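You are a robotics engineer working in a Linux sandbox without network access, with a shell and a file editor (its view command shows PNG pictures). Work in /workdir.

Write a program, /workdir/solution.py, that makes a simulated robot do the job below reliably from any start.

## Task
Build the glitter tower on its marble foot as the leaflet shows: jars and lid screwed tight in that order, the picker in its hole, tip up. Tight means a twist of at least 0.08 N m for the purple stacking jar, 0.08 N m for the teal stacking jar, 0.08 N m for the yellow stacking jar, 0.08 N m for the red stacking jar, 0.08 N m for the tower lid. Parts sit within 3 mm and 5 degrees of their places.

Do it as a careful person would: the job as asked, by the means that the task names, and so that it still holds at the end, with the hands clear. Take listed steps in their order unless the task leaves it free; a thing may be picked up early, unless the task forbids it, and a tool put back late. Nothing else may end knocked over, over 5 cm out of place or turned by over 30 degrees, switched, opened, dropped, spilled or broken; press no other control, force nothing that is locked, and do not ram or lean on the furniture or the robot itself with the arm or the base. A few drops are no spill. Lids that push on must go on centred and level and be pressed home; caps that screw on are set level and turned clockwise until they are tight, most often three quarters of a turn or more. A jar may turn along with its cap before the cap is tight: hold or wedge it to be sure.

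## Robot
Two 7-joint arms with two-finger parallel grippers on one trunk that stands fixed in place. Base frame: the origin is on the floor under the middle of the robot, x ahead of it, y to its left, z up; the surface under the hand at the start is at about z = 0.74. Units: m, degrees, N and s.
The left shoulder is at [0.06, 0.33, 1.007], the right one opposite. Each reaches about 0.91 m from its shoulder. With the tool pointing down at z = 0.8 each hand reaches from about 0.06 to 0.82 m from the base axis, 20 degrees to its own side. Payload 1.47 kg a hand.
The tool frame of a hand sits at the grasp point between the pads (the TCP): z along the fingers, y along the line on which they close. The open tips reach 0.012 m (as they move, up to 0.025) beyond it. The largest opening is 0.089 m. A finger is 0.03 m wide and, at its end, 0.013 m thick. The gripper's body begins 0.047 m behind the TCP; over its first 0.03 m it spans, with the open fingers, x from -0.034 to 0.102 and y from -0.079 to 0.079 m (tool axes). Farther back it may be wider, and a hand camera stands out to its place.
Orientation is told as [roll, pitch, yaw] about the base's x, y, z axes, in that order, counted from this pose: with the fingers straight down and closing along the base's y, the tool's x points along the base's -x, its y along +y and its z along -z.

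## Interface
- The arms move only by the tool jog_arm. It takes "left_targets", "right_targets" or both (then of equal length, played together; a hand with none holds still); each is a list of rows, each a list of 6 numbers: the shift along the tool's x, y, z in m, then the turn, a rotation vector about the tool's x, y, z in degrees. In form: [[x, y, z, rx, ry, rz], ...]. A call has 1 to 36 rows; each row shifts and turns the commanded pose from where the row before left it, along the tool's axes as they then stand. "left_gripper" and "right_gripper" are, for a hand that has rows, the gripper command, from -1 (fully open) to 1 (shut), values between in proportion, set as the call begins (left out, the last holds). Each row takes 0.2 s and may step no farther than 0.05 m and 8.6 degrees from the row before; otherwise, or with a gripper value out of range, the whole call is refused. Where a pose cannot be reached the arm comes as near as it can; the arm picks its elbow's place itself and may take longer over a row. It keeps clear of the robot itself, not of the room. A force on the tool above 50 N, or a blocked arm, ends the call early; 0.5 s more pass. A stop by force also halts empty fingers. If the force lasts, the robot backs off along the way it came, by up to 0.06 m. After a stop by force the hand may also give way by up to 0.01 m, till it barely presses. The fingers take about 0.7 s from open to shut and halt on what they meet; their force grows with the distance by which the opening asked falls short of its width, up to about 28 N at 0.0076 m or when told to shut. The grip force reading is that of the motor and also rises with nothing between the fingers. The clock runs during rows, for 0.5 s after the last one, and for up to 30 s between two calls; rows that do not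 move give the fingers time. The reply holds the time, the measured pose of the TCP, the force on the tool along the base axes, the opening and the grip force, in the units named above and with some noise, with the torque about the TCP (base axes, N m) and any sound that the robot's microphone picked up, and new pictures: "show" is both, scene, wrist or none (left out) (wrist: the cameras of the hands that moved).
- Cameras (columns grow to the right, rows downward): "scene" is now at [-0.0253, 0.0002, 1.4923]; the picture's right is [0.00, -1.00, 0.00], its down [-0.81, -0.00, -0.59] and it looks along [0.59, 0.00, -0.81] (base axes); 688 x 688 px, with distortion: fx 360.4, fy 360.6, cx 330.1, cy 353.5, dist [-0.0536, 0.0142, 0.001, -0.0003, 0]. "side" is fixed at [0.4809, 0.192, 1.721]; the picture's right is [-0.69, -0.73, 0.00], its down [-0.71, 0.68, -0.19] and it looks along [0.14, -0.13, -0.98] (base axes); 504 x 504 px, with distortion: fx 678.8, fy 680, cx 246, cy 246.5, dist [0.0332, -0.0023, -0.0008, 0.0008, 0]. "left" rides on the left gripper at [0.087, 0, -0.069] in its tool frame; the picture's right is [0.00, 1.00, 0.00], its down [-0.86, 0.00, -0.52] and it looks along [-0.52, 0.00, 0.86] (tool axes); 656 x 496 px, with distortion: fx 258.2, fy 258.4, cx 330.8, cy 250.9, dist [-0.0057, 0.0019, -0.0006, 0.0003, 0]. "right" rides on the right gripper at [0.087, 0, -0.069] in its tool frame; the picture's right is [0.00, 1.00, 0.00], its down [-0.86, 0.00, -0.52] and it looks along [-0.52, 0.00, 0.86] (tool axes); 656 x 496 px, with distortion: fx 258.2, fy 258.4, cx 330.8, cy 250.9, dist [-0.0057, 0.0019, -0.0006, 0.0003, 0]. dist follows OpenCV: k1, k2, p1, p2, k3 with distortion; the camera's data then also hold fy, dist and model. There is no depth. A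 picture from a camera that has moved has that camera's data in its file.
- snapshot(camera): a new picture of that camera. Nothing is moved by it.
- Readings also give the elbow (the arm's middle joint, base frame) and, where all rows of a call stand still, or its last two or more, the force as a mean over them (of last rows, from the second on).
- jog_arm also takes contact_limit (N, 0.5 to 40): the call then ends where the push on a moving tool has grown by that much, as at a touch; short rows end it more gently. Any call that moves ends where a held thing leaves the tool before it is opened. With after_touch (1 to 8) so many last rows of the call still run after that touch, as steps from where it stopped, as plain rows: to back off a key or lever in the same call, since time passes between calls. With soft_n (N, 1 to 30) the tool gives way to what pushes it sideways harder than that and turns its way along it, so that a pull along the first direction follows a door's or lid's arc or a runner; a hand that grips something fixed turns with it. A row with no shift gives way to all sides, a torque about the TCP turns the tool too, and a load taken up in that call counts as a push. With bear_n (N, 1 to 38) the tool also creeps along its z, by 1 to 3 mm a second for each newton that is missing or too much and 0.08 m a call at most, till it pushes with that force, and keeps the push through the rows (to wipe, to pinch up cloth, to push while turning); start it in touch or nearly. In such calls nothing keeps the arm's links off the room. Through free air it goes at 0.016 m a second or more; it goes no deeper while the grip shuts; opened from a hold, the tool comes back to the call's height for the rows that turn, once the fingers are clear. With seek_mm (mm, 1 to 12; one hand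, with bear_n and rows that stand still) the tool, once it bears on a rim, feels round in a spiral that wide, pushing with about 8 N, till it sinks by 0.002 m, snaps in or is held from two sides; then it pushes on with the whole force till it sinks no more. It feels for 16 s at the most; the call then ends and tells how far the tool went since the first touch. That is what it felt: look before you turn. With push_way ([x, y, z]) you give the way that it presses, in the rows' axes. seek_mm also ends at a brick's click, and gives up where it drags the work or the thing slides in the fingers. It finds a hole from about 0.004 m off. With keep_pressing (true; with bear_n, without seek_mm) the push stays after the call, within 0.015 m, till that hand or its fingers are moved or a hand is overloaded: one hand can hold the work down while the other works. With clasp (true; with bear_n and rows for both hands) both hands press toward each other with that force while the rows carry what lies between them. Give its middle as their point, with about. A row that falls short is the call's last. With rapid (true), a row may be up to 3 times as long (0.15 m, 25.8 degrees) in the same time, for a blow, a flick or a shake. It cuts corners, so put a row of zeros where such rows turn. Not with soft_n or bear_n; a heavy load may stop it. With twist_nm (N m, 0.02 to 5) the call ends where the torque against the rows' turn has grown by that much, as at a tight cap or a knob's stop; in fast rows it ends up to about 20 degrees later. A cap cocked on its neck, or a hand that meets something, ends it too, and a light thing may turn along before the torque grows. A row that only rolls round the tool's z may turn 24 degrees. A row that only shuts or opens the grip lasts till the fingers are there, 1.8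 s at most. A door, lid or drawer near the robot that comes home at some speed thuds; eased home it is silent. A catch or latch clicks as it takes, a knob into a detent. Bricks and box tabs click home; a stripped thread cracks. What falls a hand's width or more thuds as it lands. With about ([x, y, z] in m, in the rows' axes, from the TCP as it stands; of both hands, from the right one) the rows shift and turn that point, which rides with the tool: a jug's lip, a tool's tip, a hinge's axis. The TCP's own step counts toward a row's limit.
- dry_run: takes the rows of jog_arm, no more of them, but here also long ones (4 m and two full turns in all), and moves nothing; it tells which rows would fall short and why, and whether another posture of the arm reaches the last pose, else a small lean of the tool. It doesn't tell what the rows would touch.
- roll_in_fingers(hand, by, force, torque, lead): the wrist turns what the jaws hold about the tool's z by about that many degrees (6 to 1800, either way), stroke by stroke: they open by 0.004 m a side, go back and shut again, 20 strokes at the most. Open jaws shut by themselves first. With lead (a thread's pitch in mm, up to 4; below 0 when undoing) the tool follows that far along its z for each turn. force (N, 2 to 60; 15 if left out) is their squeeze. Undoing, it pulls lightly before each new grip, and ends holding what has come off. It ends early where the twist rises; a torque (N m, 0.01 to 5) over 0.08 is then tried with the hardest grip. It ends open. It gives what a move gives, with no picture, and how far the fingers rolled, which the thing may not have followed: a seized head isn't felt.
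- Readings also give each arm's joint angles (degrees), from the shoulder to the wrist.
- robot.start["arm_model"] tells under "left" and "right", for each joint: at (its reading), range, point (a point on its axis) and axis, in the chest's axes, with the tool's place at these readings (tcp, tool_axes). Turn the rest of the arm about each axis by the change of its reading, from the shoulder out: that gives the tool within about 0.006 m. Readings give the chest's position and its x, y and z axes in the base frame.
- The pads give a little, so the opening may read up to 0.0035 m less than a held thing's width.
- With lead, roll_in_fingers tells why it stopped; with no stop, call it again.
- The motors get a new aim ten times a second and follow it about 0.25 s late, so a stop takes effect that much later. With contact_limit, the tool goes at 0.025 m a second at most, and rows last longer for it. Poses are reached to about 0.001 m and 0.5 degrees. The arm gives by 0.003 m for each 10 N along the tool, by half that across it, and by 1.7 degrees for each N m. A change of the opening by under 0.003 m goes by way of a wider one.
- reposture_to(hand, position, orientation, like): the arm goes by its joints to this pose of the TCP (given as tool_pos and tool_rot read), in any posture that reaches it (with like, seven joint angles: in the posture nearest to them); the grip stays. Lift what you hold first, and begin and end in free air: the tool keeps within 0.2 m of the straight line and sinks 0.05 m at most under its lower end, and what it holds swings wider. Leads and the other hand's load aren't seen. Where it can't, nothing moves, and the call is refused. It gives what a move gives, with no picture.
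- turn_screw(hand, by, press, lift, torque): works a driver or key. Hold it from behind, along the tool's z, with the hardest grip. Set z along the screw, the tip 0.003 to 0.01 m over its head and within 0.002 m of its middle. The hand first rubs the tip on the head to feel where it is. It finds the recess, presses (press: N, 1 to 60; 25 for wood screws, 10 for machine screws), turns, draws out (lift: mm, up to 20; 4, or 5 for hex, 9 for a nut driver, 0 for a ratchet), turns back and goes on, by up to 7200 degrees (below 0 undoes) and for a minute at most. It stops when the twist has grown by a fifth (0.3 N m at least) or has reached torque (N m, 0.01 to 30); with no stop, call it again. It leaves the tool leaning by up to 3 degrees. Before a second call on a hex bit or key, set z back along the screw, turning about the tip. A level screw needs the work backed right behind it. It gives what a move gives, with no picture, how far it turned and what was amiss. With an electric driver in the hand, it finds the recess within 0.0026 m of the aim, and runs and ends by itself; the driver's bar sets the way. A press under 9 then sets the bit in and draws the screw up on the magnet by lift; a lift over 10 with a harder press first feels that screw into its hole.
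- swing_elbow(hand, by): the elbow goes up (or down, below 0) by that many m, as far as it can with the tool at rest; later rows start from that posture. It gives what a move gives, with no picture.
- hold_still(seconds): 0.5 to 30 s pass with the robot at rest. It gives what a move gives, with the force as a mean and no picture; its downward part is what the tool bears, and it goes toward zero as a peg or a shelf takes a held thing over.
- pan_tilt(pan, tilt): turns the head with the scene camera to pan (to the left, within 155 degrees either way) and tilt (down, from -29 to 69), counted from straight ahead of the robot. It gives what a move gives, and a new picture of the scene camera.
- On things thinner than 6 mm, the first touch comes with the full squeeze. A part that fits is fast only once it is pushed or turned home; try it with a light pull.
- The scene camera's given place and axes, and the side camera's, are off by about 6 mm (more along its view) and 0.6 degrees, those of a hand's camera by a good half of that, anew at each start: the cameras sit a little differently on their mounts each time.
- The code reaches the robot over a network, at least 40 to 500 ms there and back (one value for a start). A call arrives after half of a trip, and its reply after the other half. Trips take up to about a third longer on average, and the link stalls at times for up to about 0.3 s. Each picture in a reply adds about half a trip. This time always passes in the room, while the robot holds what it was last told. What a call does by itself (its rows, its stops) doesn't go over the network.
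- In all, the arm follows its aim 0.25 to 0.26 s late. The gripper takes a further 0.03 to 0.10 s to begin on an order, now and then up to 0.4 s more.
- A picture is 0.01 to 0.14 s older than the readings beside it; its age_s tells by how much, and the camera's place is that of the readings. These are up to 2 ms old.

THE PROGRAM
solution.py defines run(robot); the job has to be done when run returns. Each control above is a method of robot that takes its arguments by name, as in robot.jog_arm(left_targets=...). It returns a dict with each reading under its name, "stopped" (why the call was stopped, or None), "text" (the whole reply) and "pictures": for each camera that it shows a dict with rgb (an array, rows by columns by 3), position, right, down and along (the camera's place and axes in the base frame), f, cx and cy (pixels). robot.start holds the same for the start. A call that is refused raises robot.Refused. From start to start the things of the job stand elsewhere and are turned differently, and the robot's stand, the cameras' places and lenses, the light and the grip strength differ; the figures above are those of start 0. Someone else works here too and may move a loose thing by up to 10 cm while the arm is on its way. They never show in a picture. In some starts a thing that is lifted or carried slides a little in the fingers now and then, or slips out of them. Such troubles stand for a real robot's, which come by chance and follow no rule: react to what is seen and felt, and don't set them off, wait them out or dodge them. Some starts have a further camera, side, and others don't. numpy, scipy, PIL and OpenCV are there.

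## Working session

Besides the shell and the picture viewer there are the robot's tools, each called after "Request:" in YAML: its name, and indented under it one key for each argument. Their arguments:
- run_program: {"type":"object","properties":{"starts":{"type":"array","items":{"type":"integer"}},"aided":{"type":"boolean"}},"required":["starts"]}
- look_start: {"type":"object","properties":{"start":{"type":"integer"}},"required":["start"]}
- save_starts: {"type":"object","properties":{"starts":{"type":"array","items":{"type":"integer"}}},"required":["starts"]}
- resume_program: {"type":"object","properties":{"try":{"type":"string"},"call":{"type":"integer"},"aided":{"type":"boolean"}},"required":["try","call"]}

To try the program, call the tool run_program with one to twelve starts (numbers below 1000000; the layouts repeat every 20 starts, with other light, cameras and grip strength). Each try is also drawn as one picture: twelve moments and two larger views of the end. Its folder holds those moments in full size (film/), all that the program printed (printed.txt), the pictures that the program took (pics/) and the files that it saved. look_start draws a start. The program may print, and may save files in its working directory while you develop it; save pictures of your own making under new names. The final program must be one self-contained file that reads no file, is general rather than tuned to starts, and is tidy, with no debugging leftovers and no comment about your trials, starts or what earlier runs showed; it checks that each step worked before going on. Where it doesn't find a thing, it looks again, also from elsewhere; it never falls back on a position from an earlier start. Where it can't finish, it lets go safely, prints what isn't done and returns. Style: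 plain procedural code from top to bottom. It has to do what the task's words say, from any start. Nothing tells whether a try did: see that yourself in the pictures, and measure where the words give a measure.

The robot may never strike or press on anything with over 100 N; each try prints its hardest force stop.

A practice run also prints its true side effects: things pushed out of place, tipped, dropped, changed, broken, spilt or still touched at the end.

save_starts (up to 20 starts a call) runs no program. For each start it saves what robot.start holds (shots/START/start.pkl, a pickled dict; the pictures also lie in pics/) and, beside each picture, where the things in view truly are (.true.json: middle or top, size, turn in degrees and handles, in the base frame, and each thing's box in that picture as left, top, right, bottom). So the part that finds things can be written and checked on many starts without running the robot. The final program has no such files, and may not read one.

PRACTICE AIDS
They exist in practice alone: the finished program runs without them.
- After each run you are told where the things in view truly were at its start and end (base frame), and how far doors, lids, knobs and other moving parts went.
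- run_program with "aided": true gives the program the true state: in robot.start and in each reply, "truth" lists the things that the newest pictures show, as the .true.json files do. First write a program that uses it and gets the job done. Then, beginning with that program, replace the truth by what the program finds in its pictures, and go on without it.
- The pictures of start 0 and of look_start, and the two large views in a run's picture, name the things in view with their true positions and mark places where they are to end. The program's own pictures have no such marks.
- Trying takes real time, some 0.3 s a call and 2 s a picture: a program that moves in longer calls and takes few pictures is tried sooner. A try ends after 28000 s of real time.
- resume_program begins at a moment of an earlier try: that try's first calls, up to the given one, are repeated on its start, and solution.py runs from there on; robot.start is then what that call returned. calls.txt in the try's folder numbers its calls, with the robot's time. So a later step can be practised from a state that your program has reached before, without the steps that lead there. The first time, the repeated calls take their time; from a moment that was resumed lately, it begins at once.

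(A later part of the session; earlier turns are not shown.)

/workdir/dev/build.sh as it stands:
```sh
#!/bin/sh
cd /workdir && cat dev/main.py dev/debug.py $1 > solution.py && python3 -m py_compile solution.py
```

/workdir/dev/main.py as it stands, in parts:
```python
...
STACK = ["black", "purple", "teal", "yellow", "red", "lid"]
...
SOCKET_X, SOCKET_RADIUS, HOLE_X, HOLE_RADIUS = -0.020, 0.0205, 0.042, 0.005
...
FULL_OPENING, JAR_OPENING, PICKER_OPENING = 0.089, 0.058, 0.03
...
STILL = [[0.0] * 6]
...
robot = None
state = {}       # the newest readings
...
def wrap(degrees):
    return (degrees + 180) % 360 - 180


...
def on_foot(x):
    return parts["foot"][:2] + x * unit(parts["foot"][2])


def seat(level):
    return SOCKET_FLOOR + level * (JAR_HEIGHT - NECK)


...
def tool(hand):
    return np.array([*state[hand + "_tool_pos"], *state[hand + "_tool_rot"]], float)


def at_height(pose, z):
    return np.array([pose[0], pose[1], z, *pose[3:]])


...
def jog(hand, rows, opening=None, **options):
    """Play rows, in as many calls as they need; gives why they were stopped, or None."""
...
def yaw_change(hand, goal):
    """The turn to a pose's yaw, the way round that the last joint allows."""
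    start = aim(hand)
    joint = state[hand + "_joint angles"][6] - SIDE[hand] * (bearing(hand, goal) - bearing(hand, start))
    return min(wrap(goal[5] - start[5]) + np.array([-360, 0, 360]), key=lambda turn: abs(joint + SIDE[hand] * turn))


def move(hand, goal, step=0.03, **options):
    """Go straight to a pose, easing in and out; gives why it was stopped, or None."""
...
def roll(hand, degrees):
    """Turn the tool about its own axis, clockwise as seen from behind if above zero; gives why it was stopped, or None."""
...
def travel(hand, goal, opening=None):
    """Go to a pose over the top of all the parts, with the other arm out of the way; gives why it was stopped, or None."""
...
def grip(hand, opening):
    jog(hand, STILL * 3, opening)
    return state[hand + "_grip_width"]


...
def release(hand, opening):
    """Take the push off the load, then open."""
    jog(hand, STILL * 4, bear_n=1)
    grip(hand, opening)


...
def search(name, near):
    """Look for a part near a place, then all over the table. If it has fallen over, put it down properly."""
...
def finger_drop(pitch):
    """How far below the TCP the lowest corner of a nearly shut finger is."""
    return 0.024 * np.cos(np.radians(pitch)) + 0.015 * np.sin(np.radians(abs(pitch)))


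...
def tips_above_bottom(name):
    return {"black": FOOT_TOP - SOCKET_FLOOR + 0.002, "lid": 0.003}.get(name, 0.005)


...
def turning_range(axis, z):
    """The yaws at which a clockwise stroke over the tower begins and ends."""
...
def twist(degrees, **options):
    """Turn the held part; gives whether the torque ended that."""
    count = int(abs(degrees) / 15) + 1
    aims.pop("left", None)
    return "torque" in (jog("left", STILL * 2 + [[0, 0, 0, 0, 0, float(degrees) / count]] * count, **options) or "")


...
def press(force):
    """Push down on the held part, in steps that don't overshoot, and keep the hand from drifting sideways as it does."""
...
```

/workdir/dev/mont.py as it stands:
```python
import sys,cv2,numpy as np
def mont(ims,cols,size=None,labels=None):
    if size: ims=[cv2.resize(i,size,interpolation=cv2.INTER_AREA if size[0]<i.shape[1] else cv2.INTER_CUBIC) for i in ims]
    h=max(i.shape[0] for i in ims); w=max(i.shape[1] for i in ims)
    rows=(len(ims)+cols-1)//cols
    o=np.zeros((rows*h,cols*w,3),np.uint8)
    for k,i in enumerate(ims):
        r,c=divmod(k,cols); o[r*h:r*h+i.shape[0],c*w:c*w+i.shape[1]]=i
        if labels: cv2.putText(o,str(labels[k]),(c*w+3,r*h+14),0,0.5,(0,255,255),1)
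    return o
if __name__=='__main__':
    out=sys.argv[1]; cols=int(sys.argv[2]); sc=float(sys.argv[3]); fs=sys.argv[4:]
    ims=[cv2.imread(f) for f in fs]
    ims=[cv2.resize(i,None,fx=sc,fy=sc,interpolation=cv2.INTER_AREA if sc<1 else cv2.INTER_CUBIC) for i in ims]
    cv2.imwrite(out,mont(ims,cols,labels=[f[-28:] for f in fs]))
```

```bash
cd /workdir; python3 dev/summ.py 029 031 032 | cut -d'|' -f1; python3 - <<'E'
import re,glob,numpy as np
from collections import defaultdict
D=defaultdict(list)
for f in sorted(glob.glob('runs/03[1-3]*/trace.txt')):
    k=0;name=None
    for l in open(f):
        m=re.search(r'> add_level (\w+)',l)
        if m: name=m.group(1)
        if '> thread_takes' in l: k=0
        m=re.search(r'jog_ l n(\d+) (\[.*?\]) r(\[.*?\]) F(\[.*?\]) T(\[.*?\])',l)
        if m and "'twist_nm': 0.3" in l:
            D[(name,k)].append((eval(m.group(4))[2],eval(m.group(5))[2])); k+=1
for k in sorted(D): 
    a=np.array(D[k]); print(k,len(a),a.mean(0).round(3),a.std(0).round(3))
E
ls dev; sed -n 1,60p dev/x4.py
```

```text
029_start40 pur:5/21N tea:3/20N yel:8/22N red:8/22N lid:9/22N 
029_start41 pur:8/21N tea:7/21N yel:8/20N red:4/20N lid:6/18N 
029_start42 pur:8/20N tea:9/21N yel:8/20N red:8/20N lid:8/21N 
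029_start43 pur:5/20N tea:6/20N yel:3/20N red:7/21N lid:146/15N lid:2/21N 
029_start44 pur:6/21N tea:8/21N yel:5/21N red:6/20N lid:8/20N 
029_start45 pur:10/22N tea:6/20N yel:8/20N red:7/21N lid:32/15N lid:3/21N 
029_start46 pur:5/20N tea:8/20N yel:7/21N red:10/20N lid:9/20N 
029_start47 pur:3/20N tea:10/20N yel:8/20N red:5/21N lid:7/20N 
029_start48 pur:6/20N tea:6/20N yel:5/20N red:8/21N lid:9/17N lid:5/17N lid:27/17N lid:2/20N 
029_start49 pur:1/21N tea:5/21N yel:9/20N red:7/20N lid:6/20N 
029_start50 pur:6/20N tea:7/20N yel:8/19N red:8/21N lid:7/20N 
029_start51 pur:6/20N tea:3/20N yel:5/21N red:7/21N lid:6/20N 
031_start52 pur:9/20N tea:3/21N yel:5/22N red:9/20N lid:5/15N 
031_start53 pur:6/21N tea:6/22N yel:7/20N red:4/20N lid:8/16N 
031_start54 pur:9/21N tea:5/21N yel:8/21N red:8/21N lid:33/15N 
031_start55 pur:5/20N tea:7/19N yel:8/20N red:7/21N lid:9/16N 
031_start56 pur:12/20N tea:8/21N yel:6/20N red:9/20N lid:10/15N 
031_start57 pur:5/22N tea:4/22N yel:5/20N red:7/20N lid:6/15N 
031_start58 pur:9/20N tea:11/21N yel:6/21N red:7/20N lid:8/15N 
031_start59 pur:8/21N tea:8/20N yel:8/22N red:8/21N lid:30/15N 
031_start60 pur:9/20N tea:6/20N yel:8/21N red:7/22N lid:10/16N 
031_start61 pur:5/21N tea:5/21N yel:7/20N red:9/20N lid:30/13N lid:28/14N 
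031_start62 pur:8/21N tea:6/20N yel:6/20N red:7/19N lid:8/16N 
031_start63 pur:8/21N tea:5/20N yel:5/20N red:5/20N lid:11/16N 
032_start1004 pur:5/21N tea:6/21N yel:5/20N red:9/21N lid:8/15N 
032_start1005 pur:9/20N tea:7/20N yel:7/21N red:6/20N lid:7/17N 
032_start1006 pur:12/20N tea:6/20N yel:6/21N red:8/20N lid:6/15N 
032_start1007 pur:5/23N tea:9/20N yel:6/20N red:8/21N lid:33/15N 
032_start1008 pur:6/22N tea:9/20N yel:127/22N red:7/20N lid:8/16N 
032_start1009 pur:8/22N tea:147/20N yel:4/20N red:8/20N lid:6/15N 
032_start1010 pur:10/21N tea:7/20N yel:8/20N red:7/20N lid:9/15N 
032_start1011 pur:5/21N tea:6/20N yel:7/20N red:7/20N lid:8/16N 
032_start1012 pur:8/20N tea:5/21N yel:9/21N red:5/20N lid:4/15N 
032_start1013 pur:8/20N tea:5/20N yel:5/20N red:8/20N lid:6/16N 
032_start1014 pur:6/21N tea:5/20N yel:6/21N red:11/21N lid:7/15N 
032_start1015 pur:4/22N tea:11/22N yel:6/21N red:8/21N lid:7/15N 
('lid', 0) 37 [7.095 0.018] [0.758 0.018]
('lid', 1) 37 [ 7.716 -0.021] [0.622 0.018]
('lid', 2) 37 [7.505e+00 5.000e-03] [0.89  0.022]
('lid', 3) 36 [7.642 0.065] [0.86  0.026]
('purple', 0) 36 [6.828 0.015] [0.865 0.018]
('purple', 1) 36 [ 8.169 -0.018] [0.896 0.018]
('purple', 2) 36 [6.986 0.014] [0.982 0.019]
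('purple', 3) 36 [7.9   0.057] [1.002 0.031]
('red', 0) 37 [7.149 0.017] [0.859 0.02 ]
('red', 1) 37 [ 7.803 -0.022] [0.829 0.016]
('red', 2) 36 [7.128 0.014] [0.761 0.018]
('red', 3) 36 [7.397 0.066] [0.676 0.024]
('teal', 0) 37 [7.192 0.016] [1.048 0.022]
('teal', 1) 37 [ 7.811 -0.019] [1.09  0.024]
('teal', 2) 36 [6.844e+00 4.000e-03] [0.972 0.023]
('teal', 3) 36 [7.406 0.056] [0.888 0.03 ]
('yellow', 0) 36 [7.139 0.01 ] [0.725 0.019]
('yellow', 1) 36 [ 7.908 -0.015] [0.881 0.019]
('yellow', 2) 36 [7.272 0.013] [0.773 0.02 ]
('yellow', 3) 36 [7.5   0.062] [0.754 0.025]
build.sh
col.py
collect.py
data.py
debug.py
drops.py
foot_set.pkl
geo.py
kin.py
lay.py
lay2.py
layouts.pkl
lib0.py
main.py
main_v1.py
main_v2.py
main_v3.py
main_v4.py
main_v5.py
main_v6.py
mont.py
mover.py
offs.py
offs2.py
offs3.py
offs4.py
picker_set.pkl
resume.sh
runs.py
slide.py
slips.py
strokes.py
summ.py
t1.py
t10.py
t11.py
t12.py
t13.py
t14.py
t15.py
t16.py
t17.py
t18.py
t19.py
t2.py
t20.py
t21.py
t22.py
t23.py
t24.py
t25.py
t26.py
t27.py
t28.py
t29.py
t3.py
t30.py
t31.py
t32.py
t33.py
t34.py
t35.py
t36.py
t37.py
t38.py
t39.py
t4.py
t40.py
t41.py
t42.py
t43.py
t5.py
t6.py
t7.py
t8.py
t9.py
touch.py
tr.sh
vis.py
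x1.py
x2.py
x3.py
x4.py

# ---- experiment: force the steep grasps
_gp = grasp_pose
def grasp_pose(hand, name, pitches, levels=None):
    if levels is None:
        p = _gp(hand, name, [60 if name in ('lid', 'black') else 55], None)
        if p[1] > 0.003: return p
    return _gp(hand, name, pitches, levels)
def build():
    bring_foot_near()
    for level, name in enumerate(STACK):
        make_takeable(name, level)
    for name in STACK:
        _say('CHECK', name, parts[name])
    look_around(SEARCH_SPOTS[0])
```

```bash
cd /workdir; cat dev/x2.py | head -80; cat dev/resume.sh; cat dev/runs.py
```

```text
# ---- experiment: knock parts over on purpose before the job
_FLIPS = {(0.4204, 0.1936): [('lid', 2)], (0.4597, 0.2719): [('black', 1), ('black', 2)], (0.3942, 0.2426): [('teal', 2), ('purple', 1)], (0.4849, 0.396): [('lid', 1), ('red', 1)]}
_build = build
def build():
    p = robot.start['left_tool_pos']
    for name, n in _FLIPS.get((p[0], p[1]), []):
        make_takeable(name, 0)
        pose = grasp_pose('left', name, [0])[0]
        travel('left', at_height(pose, pose[2] + 0.045), JAR_OPENING); observe(look('left'))
        place = parts.pop(name)
        _say('FLIP', name, n)
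        spot = tumble(name, lift(place[:2], TABLE + height(name) / 2), lift(unit(np.radians(bearing('left', place))), 0))
        if n == 2:
            f = find_fallen(look_around(spot), name)
            if f and abs(f[1][2]) < 0.5:
                axis = f[1]
                if name == 'lid': axis = axis * np.sign(axis[:2] @ -unit(np.radians(bearing('left', spot)))) 
                spot = tumble(name, f[0], -axis)
        _say('FLIPPED', name, n)
        search(name, spot)
    _build()

_DROPS = {(0.3832, 0.0806): {0: 0.02, 1: 0.0, 3: 0.03, 5: 0.01}, (0.3721, 0.1226): {'hand': 1, 'insert': 1}}
_feel_in, _hand_over, _insert = feel_in, hand_over, insert_picker
def _drops():
    p = robot.start['left_tool_pos']; return _DROPS.get((p[0], p[1]), {})
def feel_in(pose, *a):
    if len(built) in _drops():
        _say('DROP', len(built)); move('left', at_height(pose, pose[2] + _drops().pop(len(built)))); grip('left', 0.05); return False
    return _feel_in(pose, *a)
def hand_over(r):
    if _drops().pop('hand', 0):
        _say('DROP picker'); move('right', aim('right') + np.r_[-0.02, 0.05, 0.12, 0, 0, 0]); grip('right', 0.03); return False
    return _hand_over(r)
def insert_picker():
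    if _drops().pop('insert', 0):
        _say('DROP picker 2'); move('left', [*aim('left')[:2], 1.03, 0, 0, 180]); move('left', [*(on_foot(HOLE_X) + [-0.03, 0.07]), 0.95, 0, 0, 180]); grip('left', 0.03); return False
    return _insert()
#!/bin/sh
# resume.sh RUN CALL : build a solution that goes on from the saved state
cd /workdir; d=$(ls -d runs/$1* | head -1)
cat > /tmp/res.py <<F

def survey():
    saved = pickle.load(open('/workdir/$d/state_$2.pkl', 'rb'))
    for n, v in saved.items():
        (globals()[n].extend if isinstance(v, list) else globals()[n].update)(v)
    _calls[0] = $2
F
cat $3 /dev/null >> /tmp/res.py
sh dev/build.sh /tmp/res.py
import glob,re,pickle,sys,json,cv2,numpy as np
sys.path.insert(0,'/workdir/dev')
from geo import load
import main as m
from mont import mont
def rdir(p): return sorted(glob.glob('/workdir/runs/'+p+'*'),key=len)[0]+'/'
def pics(p):
    R=rdir(p); fs=[f for f in sorted(glob.glob(R+'pics/*.png'),key=lambda f:int(f.split('/')[-1].split('_')[0])) if '/000_' not in f]
    calls=[int(re.search(r'#(\d+)',l).group(1)) for l in open(R+'trace.txt') if re.search(r'#\d+ +(snap|pan_) ',l)]
    return dict(zip(calls,fs))
def restore(p,call=10**9):
    R=rdir(p); fs=sorted(glob.glob(R+'state_*.pkl'),key=lambda f:int(f.split('_')[-1][:-4]))
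    if not fs:
        for n in ('parts','built','aims','mounts','table_rgb','maps'): getattr(m,n).clear()
        l=[x for x in open(R+'trace.txt') if '= mounts' in x][0]
        m.mounts.update({k:np.r_[np.array(v[:3])/1000,np.radians(v[3:])] for k,v in eval(l.split('= mounts')[1]).items()})
        for c in sorted(pics(p))[:9]: m.observe(view(p,c))
        return
    f=([f for f in fs if int(f.split('_')[-1][:-4])<=call] or fs[:1])[-1]
    for n,v in pickle.load(open(f,'rb')).items():
        s=getattr(m,n); s.clear(); (s.extend if isinstance(v,list) else s.update)(v)
def view(p,call):
    f=pics(p)[call]; v=m.make_view(f.split('_')[-1][:-4],load(f)); v['file']=f; return v
def px(v,P):
    H,W=v['white'].shape; U,V=np.meshgrid(np.arange(W,dtype=np.float32),np.arange(H,dtype=np.float32))
    P=np.atleast_2d(P); return np.stack([m.sample(v,U,P[None])[0],m.sample(v,V,P[None])[0]],-1)
def crop(v,P,r=70,k=4,marks=(),gain=1.3):
    rgb=cv2.copyMakeBorder(cv2.imread(v['file']),r,r,r,r,0).astype(np.float32); c=px(v,P)[0].astype(int)
    im=cv2.resize(np.clip(rgb[c[1]:c[1]+2*r,c[0]:c[0]+2*r]*gain,0,255).astype(np.uint8),None,fx=k,fy=k,interpolation=cv2.INTER_CUBIC)
    for pts,col in marks:
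        for q in px(v,pts): cv2.circle(im,tuple(((q-c+r+.5)*k).astype(int).tolist()),1,col,-1)
    return im
```

```bash
cd /workdir; cat dev/strokes.py | head -30; cat > dev/x5.py <<'E'

# ---- experiment: measure how tight each joint was left
_sd = screw_down
def _angles():
    r = robot.snapshot(camera='scene'); T = r['truth']; T = T['things'] if isinstance(T, dict) else T
    r2 = robot.snapshot(camera='left'); T2 = r2['truth']; T2 = T2['things'] if isinstance(T2, dict) else T2
    A = {}
    for x in list(T) + list(T2):
        for n in STACK:
            if x['name'].startswith(n) or n == 'lid' and 'lid' in x['name']: A[n] = x.get('yaw')
    return A
def screw_down(name):
    _sd(name)
    axis, z = on_foot(SOCKET_X), seat(len(built)) + finger_drop(0) + tips_above_bottom(name)
    first, last = turning_range(axis, z)
    release('left', JAR_OPENING)
    a0 = _angles()
    roll("left", -yaw_change("left", [*axis, 0, 0, 0, first]))
    move("left", [*axis, z + 0.001, 0, 0, first])
    grip('left', 0); press(16 if name == 'lid' else 22)
    y0 = tool('left')[5]; out = []
    for k in range(10):
        jog('left', [[0, 0, 0, 0, 0, 1.0]] * 2 + STILL * 4)
        t = [state['left_torque'][2]] + [robot.hold_still(seconds=0.5)['left_torque'][2] for _ in range(3)]
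        out.append('%.0f:%.2f' % (wrap(y0 - tool('left')[5]), np.mean(t)))
    release('left', JAR_OPENING)
    a1 = _angles()
    lv = len(built)
    rel = lambda A: [None if A.get(a) is None or A.get(b) is None else wrap(A[b] - A[a]) for a, b in zip(STACK[:lv], STACK[1:lv + 1])]
    print(name, ' '.join(out), '| rel before', rel(a0), 'after', rel(a1), 'black', a0.get('black'), a1.get('black'))
def stand_picker(): pass
E
sh dev/build.sh dev/x5.py && echo ok
```

```text
import re,sys,glob,numpy as np
for p in sys.argv[1:]:
  for f in sorted(glob.glob('/workdir/runs/'+p+'/trace.txt')):
    print('==',f.split('/')[-2]); name=None; prev=None; axis=None; out=''
    for l in open(f):
        m=re.search(r'> add_level (\w+)',l)
        if m:
            if out: print(out)
            name=m.group(1); out=name[:3]+':'
        if 'stand_picker' in l: break
        m=re.search(r'fit_round \{\.\.\} (\w+) .* -> \(\[([\d.-]+) ([\d.-]+)',l)
        if m and m.group(1)!=name: axis=np.array([float(m.group(2)),float(m.group(3))])
        m=re.search(r'jog_ l n(\d+) (\[.*?\]) r(\[.*?\]) F(\[.*?\]) T(\[.*?\]) w([\d.-]+)',l)
        if not m: continue
        pos,rot,F,T=(np.array(eval(m.group(i))) for i in (2,3,4,5))
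        if name and name!='black' and 'twist_nm' in l:
            d=(pos[:2]-axis)*1000
            out+=' | dz%.1f d(%.1f,%.1f) F%.0f/%.0f T%.2f%s'%((pos[2]-prev[2])*1000,*d,np.hypot(*F[:2]),F[2],np.hypot(*T[:2]),' STOP%d'%((rot[2]-prot[2])*-1%360) if 'torque' in l.split('!!')[-1] and '!!' in l else '')
        prev=pos; prot=rot
    print(out)
ok
```

Request:
run_program:
  starts: [7,2,3]
  aided: true

```text
start 7: the program ran to its end; ended at 787 s after 565 calls; force stops 0; side effects: none; picture: runs/034_start7/film.png
truly, at the start (base frame, m): marble foot middle [0.657, 0.129, 0.751], turned 0.0 degrees; black stacking jar middle [0.644, -0.046, 0.756], turned -151.0 degrees; gem picker middle [0.463, -0.074, 0.758], turned -126.0 degrees; purple stacking jar middle [0.67, 0.28, 0.756], turned 119.0 degrees; teal stacking jar middle [0.477, 0.12, 0.756], turned 24.0 degrees; yellow stacking jar middle [0.535, 0.214, 0.756], turned -52.0 degrees; red stacking jar middle [0.695, 0.015, 0.756], turned -129.0 degrees; tower lid middle [0.765, 0.25, 0.747], turned -7.0 degrees; picker rest middle [0.456, -0.069, 0.749], turned -126.0 degrees
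truly, at the end (base frame, m): marble foot middle [0.659, 0.128, 0.751], turned 0.0 degrees; black stacking jar middle [0.638, 0.129, 0.769], turned 32.0 degrees; gem picker middle [0.463, -0.074, 0.758], turned -126.0 degrees; purple stacking jar middle [0.638, 0.129, 0.795], turned 147.0 degrees; teal stacking jar middle [0.638, 0.129, 0.821], turned 103.0 degrees; yellow stacking jar middle [0.638, 0.129, 0.848], turned 40.0 degrees; red stacking jar middle [0.638, 0.129, 0.874], turned 19.0 degrees; tower lid middle [0.638, 0.129, 0.891], turned 135.0 degrees
purple 2:0.04 4:-0.01 6:0.04 8:0.04 10:0.04 12:0.01 14:0.02 16:-0.00 18:-0.01 20:0.01 | rel before [116.0] after [115.0] black 166.0 146.0
teal 2:0.03 4:0.03 6:0.02 8:0.01 10:0.02 12:0.02 14:0.01 16:-0.01 18:0.03 20:0.01 | rel before [115.0, -44.0] after [115.0, -44.0] black 138.0 119.0
yellow 2:0.00 4:0.01 6:0.02 8:0.00 10:0.01 12:-0.00 14:0.03 16:0.04 18:0.02 20:0.01 | rel before [116.0, -44.0, -63.0] after [116.0, -44.0, -63.0] black 111.0 91.0
red 2:0.02 4:0.01 6:0.02 8:0.02 10:0.02 12:0.01 14:0.02 16:0.01 18:0.00 20:-0.00 | rel before [115.0, -44.0, -62.0, -22.0] after [116.0, -44.0, -63.0, -21.0] black 86.0 66.0
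lid 2:0.00 4:-0.01 6:0.02 8:-0.00 10:0.03 12:-0.00 14:-0.01 16:0.03 18:0.01 20:0.00 | rel before [116.0, -44.0, -63.0, -22.0, 118.0] after [115.0, -44.0, -63.0, -21.0, 116.0] black 50.0 32.0
Done: the tower is screwed together and the picker stands in its hole.
cpu 870 32 built 6

start 2: the program ran to its end; ended at 867 s after 543 calls; force stops 0; side effects: none; picture: runs/034_start2/film.png
truly, at the start (base frame, m): marble foot middle [0.583, -0.011, 0.751], turned -171.0 degrees; black stacking jar middle [0.405, 0.012, 0.756], turned -11.0 degrees; gem picker middle [0.436, -0.172, 0.758], turned -143.0 degrees; purple stacking jar middle [0.645, 0.106, 0.756], turned -44.0 degrees; teal stacking jar middle [0.565, -0.168, 0.756], turned 34.0 degrees; yellow stacking jar middle [0.518, 0.146, 0.756], turned 74.0 degrees; red stacking jar middle [0.651, -0.138, 0.756], turned -95.0 degrees; tower lid middle [0.708, 0.147, 0.747], turned -173.0 degrees; picker rest middle [0.43, -0.164, 0.749], turned -143.0 degrees
truly, at the end (base frame, m): marble foot middle [0.585, -0.012, 0.751], turned -172.0 degrees; black stacking jar middle [0.604, -0.009, 0.769], turned -139.0 degrees; gem picker middle [0.436, -0.172, 0.758], turned -143.0 degrees; purple stacking jar middle [0.604, -0.009, 0.795], turned 19.0 degrees; teal stacking jar middle [0.604, -0.009, 0.821], turned 116.0 degrees; yellow stacking jar middle [0.604, -0.009, 0.848], turned 160.0 degrees; red stacking jar middle [0.604, -0.009, 0.874], turned 54.0 degrees; tower lid middle [0.604, -0.009, 0.891], turned -40.0 degrees
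purple 2:-0.03 4:0.02 6:0.01 8:0.02 10:0.02 12:0.04 14:0.04 16:0.02 18:0.01 20:0.01 | rel before [160.0] after [158.0] black -5.0 -23.0
teal 2:-0.01 4:0.02 6:0.03 8:0.03 10:0.02 12:0.02 14:0.01 16:0.00 18:0.02 20:-0.01 | rel before [157.0, 98.0] after [157.0, 97.0] black -30.0 -50.0
yellow 2:0.02 3:-0.00 6:0.01 8:0.00 10:0.02 12:-0.00 14:0.01 16:0.01 18:0.01 20:-0.01 | rel before [158.0, 96.0, 45.0] after [158.0, 97.0, 45.0] black -57.0 -77.0
red 2:0.01 4:-0.01 6:0.01 8:0.01 10:0.00 12:0.01 14:0.00 16:0.04 18:0.02 20:0.01 | rel before [158.0, 96.0, 45.0, -106.0] after [158.0, 96.0, 45.0, -107.0] black -84.0 -103.0
lid 2:0.01 4:0.01 6:0.02 8:-0.02 10:0.03 12:0.00 14:0.01 16:0.01 18:0.01 20:0.02 | rel before [158.0, 96.0, 45.0, -107.0, -93.0] after [158.0, 97.0, 44.0, -106.0, -94.0] black -119.0 -139.0
Done: the tower is screwed together and the picker stands in its hole.
cpu 874 31 built 6

start 3: the program ran to its end; ended at 902 s after 565 calls; force stops 0; side effects: none; picture: runs/034_start3/film.png
truly, at the start (base frame, m): marble foot middle [0.56, 0.03, 0.751], turned 128.0 degrees; black stacking jar middle [0.757, 0.074, 0.756], turned -124.0 degrees; gem picker middle [0.489, -0.119, 0.758], turned -126.0 degrees; purple stacking jar middle [0.743, 0.334, 0.756], turned -78.0 degrees; teal stacking jar middle [0.465, 0.156, 0.756], turned -28.0 degrees; yellow stacking jar middle [0.648, -0.04, 0.756], turned 118.0 degrees; red stacking jar middle [0.39, -0.075, 0.756], turned -58.0 degrees; tower lid middle [0.7, 0.124, 0.747], turned 104.0 degrees; picker rest middle [0.481, -0.113, 0.749], turned -126.0 degrees
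truly, at the end (base frame, m): marble foot middle [0.559, 0.029, 0.751], turned 127.0 degrees; black stacking jar middle [0.571, 0.013, 0.769], turned 151.0 degrees; gem picker middle [0.489, -0.119, 0.758], turned -126.0 degrees; purple stacking jar middle [0.571, 0.013, 0.795], turned -3.0 degrees; teal stacking jar middle [0.571, 0.013, 0.821], turned 99.0 degrees; yellow stacking jar middle [0.571, 0.013, 0.848], turned 25.0 degrees; red stacking jar middle [0.571, 0.013, 0.874], turned -138.0 degrees; tower lid middle [0.571, 0.013, 0.891], turned -54.0 degrees
purple 2:-0.00 4:-0.01 6:0.01 8:0.01 10:0.01 12:0.01 14:-0.02 16:0.01 18:0.00 20:0.01 | rel before [-151.0] after [-155.0] black -142.0 -159.0
teal 2:0.00 4:-0.00 6:0.00 8:0.02 10:-0.00 12:0.01 14:0.01 16:0.01 18:0.01 20:0.01 | rel before [-155.0, 102.0] after [-155.0, 102.0] black -163.0 179.0
yellow 2:0.02 4:0.00 6:0.01 8:0.01 10:0.00 12:0.04 14:0.03 16:0.01 18:0.02 20:0.04 | rel before [-155.0, 102.0, -73.0] after [-155.0, 102.0, -74.0] black 170.0 150.0
red 2:0.00 4:-0.01 6:0.01 8:0.01 10:0.00 12:0.01 14:0.02 16:0.03 18:-0.02 20:0.01 | rel before [-154.0, 102.0, -74.0, -163.0] after [-154.0, 101.0, -73.0, -163.0] black 145.0 128.0
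lid 2:0.02 4:-0.00 6:0.02 8:0.00 10:0.01 12:-0.00 14:0.00 16:0.01 18:0.00 20:0.00 | rel before [-155.0, 102.0, -73.0, -164.0, 85.0] after [-154.0, 102.0, -74.0, -163.0, 84.0] black 171.0 151.0
Done: the tower is screwed together and the picker stands in its hole.
cpu 945 30 built 6
```

```bash
cd /workdir; cat > dev/x5.py <<'E'

# ---- experiment: measure how tight each joint was left
def _angles():
    A = {}
    for c in ('scene', 'left'):
        T = robot.snapshot(camera=c)['truth']; T = T['things'] if isinstance(T, dict) else T
        for x in T:
            for n in STACK:
                if x['name'].startswith(n) or n == 'lid' and 'lid' in x['name']: A[n] = x.get('yaw')
    return A
def _rel(A): return [None if A.get(a) is None or A.get(b) is None else wrap(A[b] - A[a]) for a, b in zip(STACK, STACK[1:])], A.get('black')
def build():
    print('left by the program', _rel(_angles()))
    axis = on_foot(SOCKET_X)
    for lv, name, push in ((5, 'lid', 15), (5, 'lid', 15), (4, 'red', 26), (4, 'red', 26)):
        z = seat(lv) + finger_drop(0) + tips_above_bottom(name)
        first, last = turning_range(axis, z)
        travel('left', [*axis, z + 0.05, 0, 0, first], JAR_OPENING)
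        move('left', [*axis, z + 0.001, 0, 0, first])
        grip('left', 0); press(push); F = state['left_contact_force'][2]
        y = tool('left')[5]
        st = twist(90, twist_nm=0.3)
        print(name, 'push', F, 'stop', st, 'turned', round(wrap(y - tool('left')[5])), 'T', state['left_torque'][2], end=' ')
        release('left', JAR_OPENING); move('left', at_height(tool('left'), z + 0.06))
        print(_rel(_angles()))
E
for s in 1027 1018 1023 1025; do echo $s; ls runs/033_start$s/ | grep state_ | tr '\n' ' '; grep "> stand_picker" runs/033_start$s/trace.txt; done
```

```text
1027
state_130.pkl state_171.pkl state_211.pkl state_251.pkl state_29.pkl state_49.pkl state_88.pkl  468.3 #251 > stand_picker
1018
state_117.pkl state_156.pkl state_196.pkl state_235.pkl state_275.pkl state_29.pkl state_57.pkl state_77.pkl  514.1 #275 > stand_picker
1023
state_101.pkl state_140.pkl state_183.pkl state_225.pkl state_276.pkl state_29.pkl state_43.pkl state_61.pkl  477.4 #276 > stand_picker
1025
state_113.pkl state_190.pkl state_229.pkl state_269.pkl state_29.pkl state_309.pkl state_359.pkl state_57.pkl state_72.pkl state_82.pkl  637.0 #359 > stand_picker
```

```bash
cd /workdir; sh dev/resume.sh 033_start1018 275 dev/x5.py && echo ok; sed -n 274,277p runs/033_start1018/calls.txt | cut -c1-200
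```

```text
ok
274 514.1 s jog_arm
275 514.4 s snapshot
276 516.1 s jog_arm
277 519.2 s reposture_to
```

Request:
resume_program:
  try: "033_start1018"
  call: 275
  aided: true

```text
start 1018: the program ran to its end; ended at 603 s after 57 calls; force stops 0; side effects: none; picture: runs/035_start1018/film.png
truly, at the start (base frame, m): marble foot middle [0.488, 0.048, 0.751], turned -104.0 degrees; black stacking jar middle [0.561, -0.216, 0.756], turned 43.0 degrees; gem picker middle [0.38, -0.123, 0.758], turned -120.0 degrees; purple stacking jar middle [0.556, -0.088, 0.756], turned 67.0 degrees; teal stacking jar middle [0.617, 0.132, 0.756], turned 117.0 degrees; yellow stacking jar middle [0.611, -0.038, 0.756], turned 168.0 degrees; red stacking jar middle [0.814, 0.152, 0.756], turned -57.0 degrees; tower lid middle [0.597, 0.219, 0.747], turned -158.0 degrees; picker rest middle [0.372, -0.118, 0.749], turned -120.0 degrees
truly, at the end (base frame, m): marble foot middle [0.488, 0.047, 0.751], turned -104.0 degrees; black stacking jar middle [0.494, 0.067, 0.769], turned 103.0 degrees; gem picker middle [0.595, -0.028, 0.744], turned 140.0 degrees; purple stacking jar middle [0.494, 0.067, 0.795], turned -85.0 degrees; teal stacking jar middle [0.494, 0.067, 0.821], turned -51.0 degrees; yellow stacking jar middle [0.583, 0.118, 0.756], turned 96.0 degrees; red stacking jar middle [0.7, 0.17, 0.756], turned -57.0 degrees; tower lid middle [0.597, 0.219, 0.747], turned -158.0 degrees
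left by the program ([172.0, 34.0, 147.0, -153.0, -101.0], 103.0)
lid push -0.3 stop False turned 90 T 0.02 ([172.0, 34.0, 147.0, -153.0, -101.0], 103.0)
lid push -0.4 stop False turned 90 T -0.02 ([172.0, 34.0, 147.0, -153.0, -101.0], 103.0)
red push 0.0 stop False turned 90 T -0.02 ([172.0, 34.0, 147.0, -153.0, -101.0], 103.0)
red push 0.3 stop False turned 90 T 0.02 ([172.0, 34.0, 147.0, -153.0, -101.0], 103.0)
Done: the tower is screwed together and the picker stands in its hole.
cpu 41 1 built 6
```

```bash
cd /workdir; sed -i 's/^def build():/def stand_picker():/' dev/x5.py; sh dev/build.sh dev/x5.py && echo ok
```

```text
ok
```

Request:
run_program:
  starts: [7,2,3,18,0,1]
  aided: true

```text
start 7: the program ran to its end; ended at 550 s after 368 calls; force stops 0; side effects: none; picture: runs/036_start7/film.png
truly, at the start (base frame, m): marble foot middle [0.657, 0.129, 0.751], turned 0.0 degrees; black stacking jar middle [0.644, -0.046, 0.756], turned -151.0 degrees; gem picker middle [0.463, -0.074, 0.758], turned -126.0 degrees; purple stacking jar middle [0.67, 0.28, 0.756], turned 119.0 degrees; teal stacking jar middle [0.477, 0.12, 0.756], turned 24.0 degrees; yellow stacking jar middle [0.535, 0.214, 0.756], turned -52.0 degrees; red stacking jar middle [0.695, 0.015, 0.756], turned -129.0 degrees; tower lid middle [0.765, 0.25, 0.747], turned -7.0 degrees; picker rest middle [0.456, -0.069, 0.749], turned -126.0 degrees
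truly, at the end (base frame, m): marble foot middle [0.658, 0.129, 0.751], turned 0.0 degrees; black stacking jar middle [0.637, 0.129, 0.769], turned 138.0 degrees; gem picker middle [0.463, -0.074, 0.758], turned -126.0 degrees; purple stacking jar middle [0.637, 0.129, 0.795], turned -109.0 degrees; teal stacking jar middle [0.637, 0.129, 0.821], turned -174.0 degrees; yellow stacking jar middle [0.637, 0.129, 0.848], turned 102.0 degrees; red stacking jar middle [0.637, 0.129, 0.874], turned 60.0 degrees; tower lid middle [0.637, 0.129, 0.891], turned 158.0 degrees
left by the program ([113.0, -65.0, -84.0, -42.0, 99.0], 137.0)
lid push 13.5 stop False turned 90 T 0.05 ([113.0, -65.0, -84.0, -42.0, 99.0], 47.0)
lid push 13.4 stop False turned 90 T 0.14 ([114.0, -66.0, -84.0, -41.0, 97.0], -42.0)
red push 25.1 stop False turned 89 T 0.17 ([113.0, -65.0, -84.0, -42.0, 98.0], -132.0)
red push 25.0 stop False turned 90 T 0.14 ([113.0, -65.0, -84.0, -42.0, 98.0], 138.0)
Done: the tower is screwed together and the picker stands in its hole.
cpu 626 39 built 6

start 2: the program ran to its end; ended at 680 s after 388 calls; force stops 0; side effects: none; picture: runs/036_start2/film.png
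truly, at the start (base frame, m): marble foot middle [0.583, -0.011, 0.751], turned -171.0 degrees; black stacking jar middle [0.405, 0.012, 0.756], turned -11.0 degrees; gem picker middle [0.436, -0.172, 0.758], turned -143.0 degrees; purple stacking jar middle [0.645, 0.106, 0.756], turned -44.0 degrees; teal stacking jar middle [0.565, -0.168, 0.756], turned 34.0 degrees; yellow stacking jar middle [0.518, 0.146, 0.756], turned 74.0 degrees; red stacking jar middle [0.651, -0.138, 0.756], turned -95.0 degrees; tower lid middle [0.708, 0.147, 0.747], turned -173.0 degrees; picker rest middle [0.43, -0.164, 0.749], turned -143.0 degrees
truly, at the end (base frame, m): marble foot middle [0.585, -0.012, 0.751], turned -172.0 degrees; black stacking jar middle [0.604, -0.009, 0.769], turned 17.0 degrees; gem picker middle [0.436, -0.172, 0.758], turned -143.0 degrees; purple stacking jar middle [0.604, -0.009, 0.795], turned 132.0 degrees; teal stacking jar middle [0.604, -0.009, 0.821], turned -149.0 degrees; yellow stacking jar middle [0.604, -0.009, 0.848], turned -127.0 degrees; red stacking jar middle [0.604, -0.009, 0.874], turned 96.0 degrees; tower lid middle [0.604, -0.009, 0.891], turned -10.0 degrees
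left by the program ([114.0, 79.0, 22.0, -137.0, -106.0], 15.0)
lid push 13.8 stop False turned 90 T 0.1 ([115.0, 79.0, 22.0, -137.0, -106.0], -75.0)
lid push 14.0 stop False turned 90 T 0.06 ([115.0, 79.0, 22.0, -137.0, -106.0], -163.0)
red push 25.2 stop False turned 89 T 0.17 ([115.0, 79.0, 22.0, -137.0, -106.0], 107.0)
red push 24.1 stop False turned 90 T 0.11 ([115.0, 79.0, 22.0, -137.0, -106.0], 17.0)
Done: the tower is screwed together and the picker stands in its hole.
cpu 703 49 built 6

start 3: the program ran to its end; ended at 615 s after 354 calls; force stops 0; side effects: none; picture: runs/036_start3/film.png
truly, at the start (base frame, m): marble foot middle [0.56, 0.03, 0.751], turned 128.0 degrees; black stacking jar middle [0.757, 0.074, 0.756], turned -124.0 degrees; gem picker middle [0.489, -0.119, 0.758], turned -126.0 degrees; purple stacking jar middle [0.743, 0.334, 0.756], turned -78.0 degrees; teal stacking jar middle [0.465, 0.156, 0.756], turned -28.0 degrees; yellow stacking jar middle [0.648, -0.04, 0.756], turned 118.0 degrees; red stacking jar middle [0.39, -0.075, 0.756], turned -58.0 degrees; tower lid middle [0.7, 0.124, 0.747], turned 104.0 degrees; picker rest middle [0.481, -0.113, 0.749], turned -126.0 degrees
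truly, at the end (base frame, m): marble foot middle [0.561, 0.029, 0.751], turned 128.0 degrees; black stacking jar middle [0.572, 0.014, 0.769], turned -172.0 degrees; gem picker middle [0.489, -0.119, 0.758], turned -126.0 degrees; purple stacking jar middle [0.572, 0.014, 0.795], turned 30.0 degrees; teal stacking jar middle [0.572, 0.014, 0.821], turned 125.0 degrees; yellow stacking jar middle [0.572, 0.014, 0.848], turned 37.0 degrees; red stacking jar middle [0.572, 0.014, 0.874], turned -171.0 degrees; tower lid middle [0.572, 0.014, 0.891], turned -93.0 degrees
left by the program ([-157.0, 95.0, -88.0, 152.0, 78.0], -173.0)
lid push 13.4 stop False turned 90 T 0.15 ([-157.0, 95.0, -88.0, 151.0, 78.0], 97.0)
lid push 13.7 stop False turned 90 T 0.11 ([-157.0, 95.0, -89.0, 152.0, 78.0], 7.0)
red push 25.4 stop False turned 90 T 0.16 ([-158.0, 95.0, -88.0, 152.0, 78.0], -82.0)
red push 24.8 stop False turned 90 T 0.19 ([-158.0, 95.0, -88.0, 152.0, 78.0], -172.0)
Done: the tower is screwed together and the picker stands in its hole.
cpu 662 37 built 6

start 18: the program ran to its end; ended at 585 s after 348 calls; force stops 0; side effects: none; picture: runs/036_start18/film.png
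truly, at the start (base frame, m): marble foot middle [0.488, 0.048, 0.751], turned -104.0 degrees; black stacking jar middle [0.561, -0.216, 0.756], turned 43.0 degrees; gem picker middle [0.38, -0.123, 0.758], turned -120.0 degrees; purple stacking jar middle [0.556, -0.088, 0.756], turned 67.0 degrees; teal stacking jar middle [0.617, 0.132, 0.756], turned 117.0 degrees; yellow stacking jar middle [0.611, -0.038, 0.756], turned 168.0 degrees; red stacking jar middle [0.814, 0.152, 0.756], turned -57.0 degrees; tower lid middle [0.597, 0.219, 0.747], turned -158.0 degrees; picker rest middle [0.372, -0.118, 0.749], turned -120.0 degrees; glitter tower leaflet middle [0.856, -0.189, 0.873], turned -127.0 degrees
truly, at the end (base frame, m): marble foot middle [0.489, 0.048, 0.751], turned -104.0 degrees; black stacking jar middle [0.494, 0.068, 0.769], turned 57.0 degrees; gem picker middle [0.38, -0.123, 0.758], turned -120.0 degrees; purple stacking jar middle [0.494, 0.068, 0.795], turned -136.0 degrees; teal stacking jar middle [0.494, 0.068, 0.821], turned -96.0 degrees; yellow stacking jar middle [0.494, 0.068, 0.848], turned -25.0 degrees; red stacking jar middle [0.494, 0.068, 0.874], turned 102.0 degrees; tower lid middle [0.494, 0.068, 0.891], turned -2.0 degrees
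left by the program ([167.0, 40.0, 71.0, 127.0, -99.0], 53.0)
lid push 15.4 stop False turned 90 T 0.12 ([167.0, 40.0, 71.0, 126.0, -103.0], -33.0)
lid push 14.6 stop False turned 90 T 0.12 ([167.0, 40.0, 72.0, 126.0, -103.0], -124.0)
red push 25.4 stop False turned 89 T 0.12 ([167.0, 40.0, 71.0, 126.0, -103.0], 147.0)
red push 25.1 stop False turned 89 T 0.16 ([167.0, 40.0, 71.0, 127.0, -104.0], 57.0)
Done: the tower is screwed together and the picker stands in its hole.
cpu 612 37 built 6

start 0: the program ran to its end; ended at 547 s after 347 calls; force stops 0; side effects: none; picture: runs/036_start0/film.png
truly, at the start (base frame, m): marble foot middle [0.586, 0.036, 0.751], turned 107.0 degrees; black stacking jar middle [0.666, -0.049, 0.756], turned 24.0 degrees; gem picker middle [0.56, -0.111, 0.758], turned -147.0 degrees; purple stacking jar middle [0.574, 0.21, 0.756], turned -135.0 degrees; teal stacking jar middle [0.463, -0.042, 0.756], turned -117.0 degrees; yellow stacking jar middle [0.672, 0.194, 0.756], turned -79.0 degrees; red stacking jar middle [0.409, 0.018, 0.756], turned -154.0 degrees; tower lid middle [0.825, 0.184, 0.747], turned 106.0 degrees; picker rest middle [0.555, -0.103, 0.749], turned -147.0 degrees; light switch rocker middle [0.66, -0.519, 1.193], turned to 7.0 degrees (shut -7.0, open 7.0)
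truly, at the end (base frame, m): marble foot middle [0.587, 0.035, 0.751], turned 108.0 degrees; black stacking jar middle [0.592, 0.016, 0.769], turned -16.0 degrees; gem picker middle [0.56, -0.111, 0.758], turned -147.0 degrees; purple stacking jar middle [0.592, 0.016, 0.795], turned -3.0 degrees; teal stacking jar middle [0.592, 0.016, 0.821], turned 143.0 degrees; yellow stacking jar middle [0.592, 0.016, 0.848], turned 61.0 degrees; red stacking jar middle [0.592, 0.016, 0.874], turned 22.0 degrees; tower lid middle [0.592, 0.016, 0.891], turned -66.0 degrees
truly, parts that move: light switch rocker turns from -7 (shut) to 7 (open) degrees: 7 at the start, 7 to 7 on the way, 7 at the end
left by the program ([12.0, 146.0, -81.0, -40.0, -87.0], -16.0)
lid push 13.2 stop False turned 90 T 0.05 ([12.0, 147.0, -82.0, -39.0, -88.0], -106.0)
lid push 14.2 stop False turned 90 T 0.1 ([12.0, 146.0, -81.0, -40.0, -88.0], 165.0)
red push 24.4 stop False turned 90 T 0.15 ([12.0, 146.0, -82.0, -39.0, -88.0], 75.0)
red push 24.3 stop False turned 90 T 0.1 ([13.0, 146.0, -82.0, -39.0, -88.0], -16.0)
Done: the tower is screwed together and the picker stands in its hole.
cpu 602 40 built 6

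start 1: the program ran to its end; ended at 559 s after 345 calls; force stops 0; side effects: none; picture: runs/036_start1/film.png
truly, at the start (base frame, m): marble foot middle [0.651, 0.267, 0.751], turned -94.0 degrees; black stacking jar middle [0.628, 0.108, 0.756], turned -130.0 degrees; gem picker middle [0.574, -0.018, 0.758], turned -135.0 degrees; purple stacking jar middle [0.804, 0.311, 0.756], turned 145.0 degrees; teal stacking jar middle [0.66, 0.029, 0.756], turned -38.0 degrees; yellow stacking jar middle [0.832, 0.212, 0.756], turned 3.0 degrees; red stacking jar middle [0.442, 0.024, 0.756], turned 85.0 degrees; tower lid middle [0.514, 0.181, 0.747], turned -93.0 degrees; picker rest middle [0.567, -0.011, 0.749], turned -135.0 degrees; glitter tower leaflet middle [0.814, -0.101, 0.873], turned -118.0 degrees
truly, at the end (base frame, m): marble foot middle [0.652, 0.267, 0.751], turned -94.0 degrees; black stacking jar middle [0.653, 0.287, 0.769], turned -146.0 degrees; gem picker middle [0.574, -0.018, 0.758], turned -135.0 degrees; purple stacking jar middle [0.653, 0.287, 0.795], turned -70.0 degrees; teal stacking jar middle [0.653, 0.287, 0.821], turned 141.0 degrees; yellow stacking jar middle [0.653, 0.287, 0.848], turned 132.0 degrees; red stacking jar middle [0.653, 0.287, 0.874], turned -69.0 degrees; tower lid middle [0.653, 0.287, 0.891], turned 99.0 degrees
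left by the program ([75.0, -149.0, -8.0, 159.0, 167.0], -148.0)
lid push 13.2 stop False turned 90 T 0.1 ([76.0, -150.0, -8.0, 159.0, 168.0], 122.0)
lid push 13.4 stop False turned 90 T 0.04 ([76.0, -150.0, -8.0, 159.0, 168.0], 32.0)
red push 25.7 stop False turned 90 T 0.13 ([76.0, -149.0, -9.0, 159.0, 168.0], -57.0)
red push 25.7 stop False turned 90 T 0.12 ([76.0, -149.0, -9.0, 159.0, 168.0], -146.0)
Done: the tower is screwed together and the picker stands in its hole.
cpu 581 40 built 6
```

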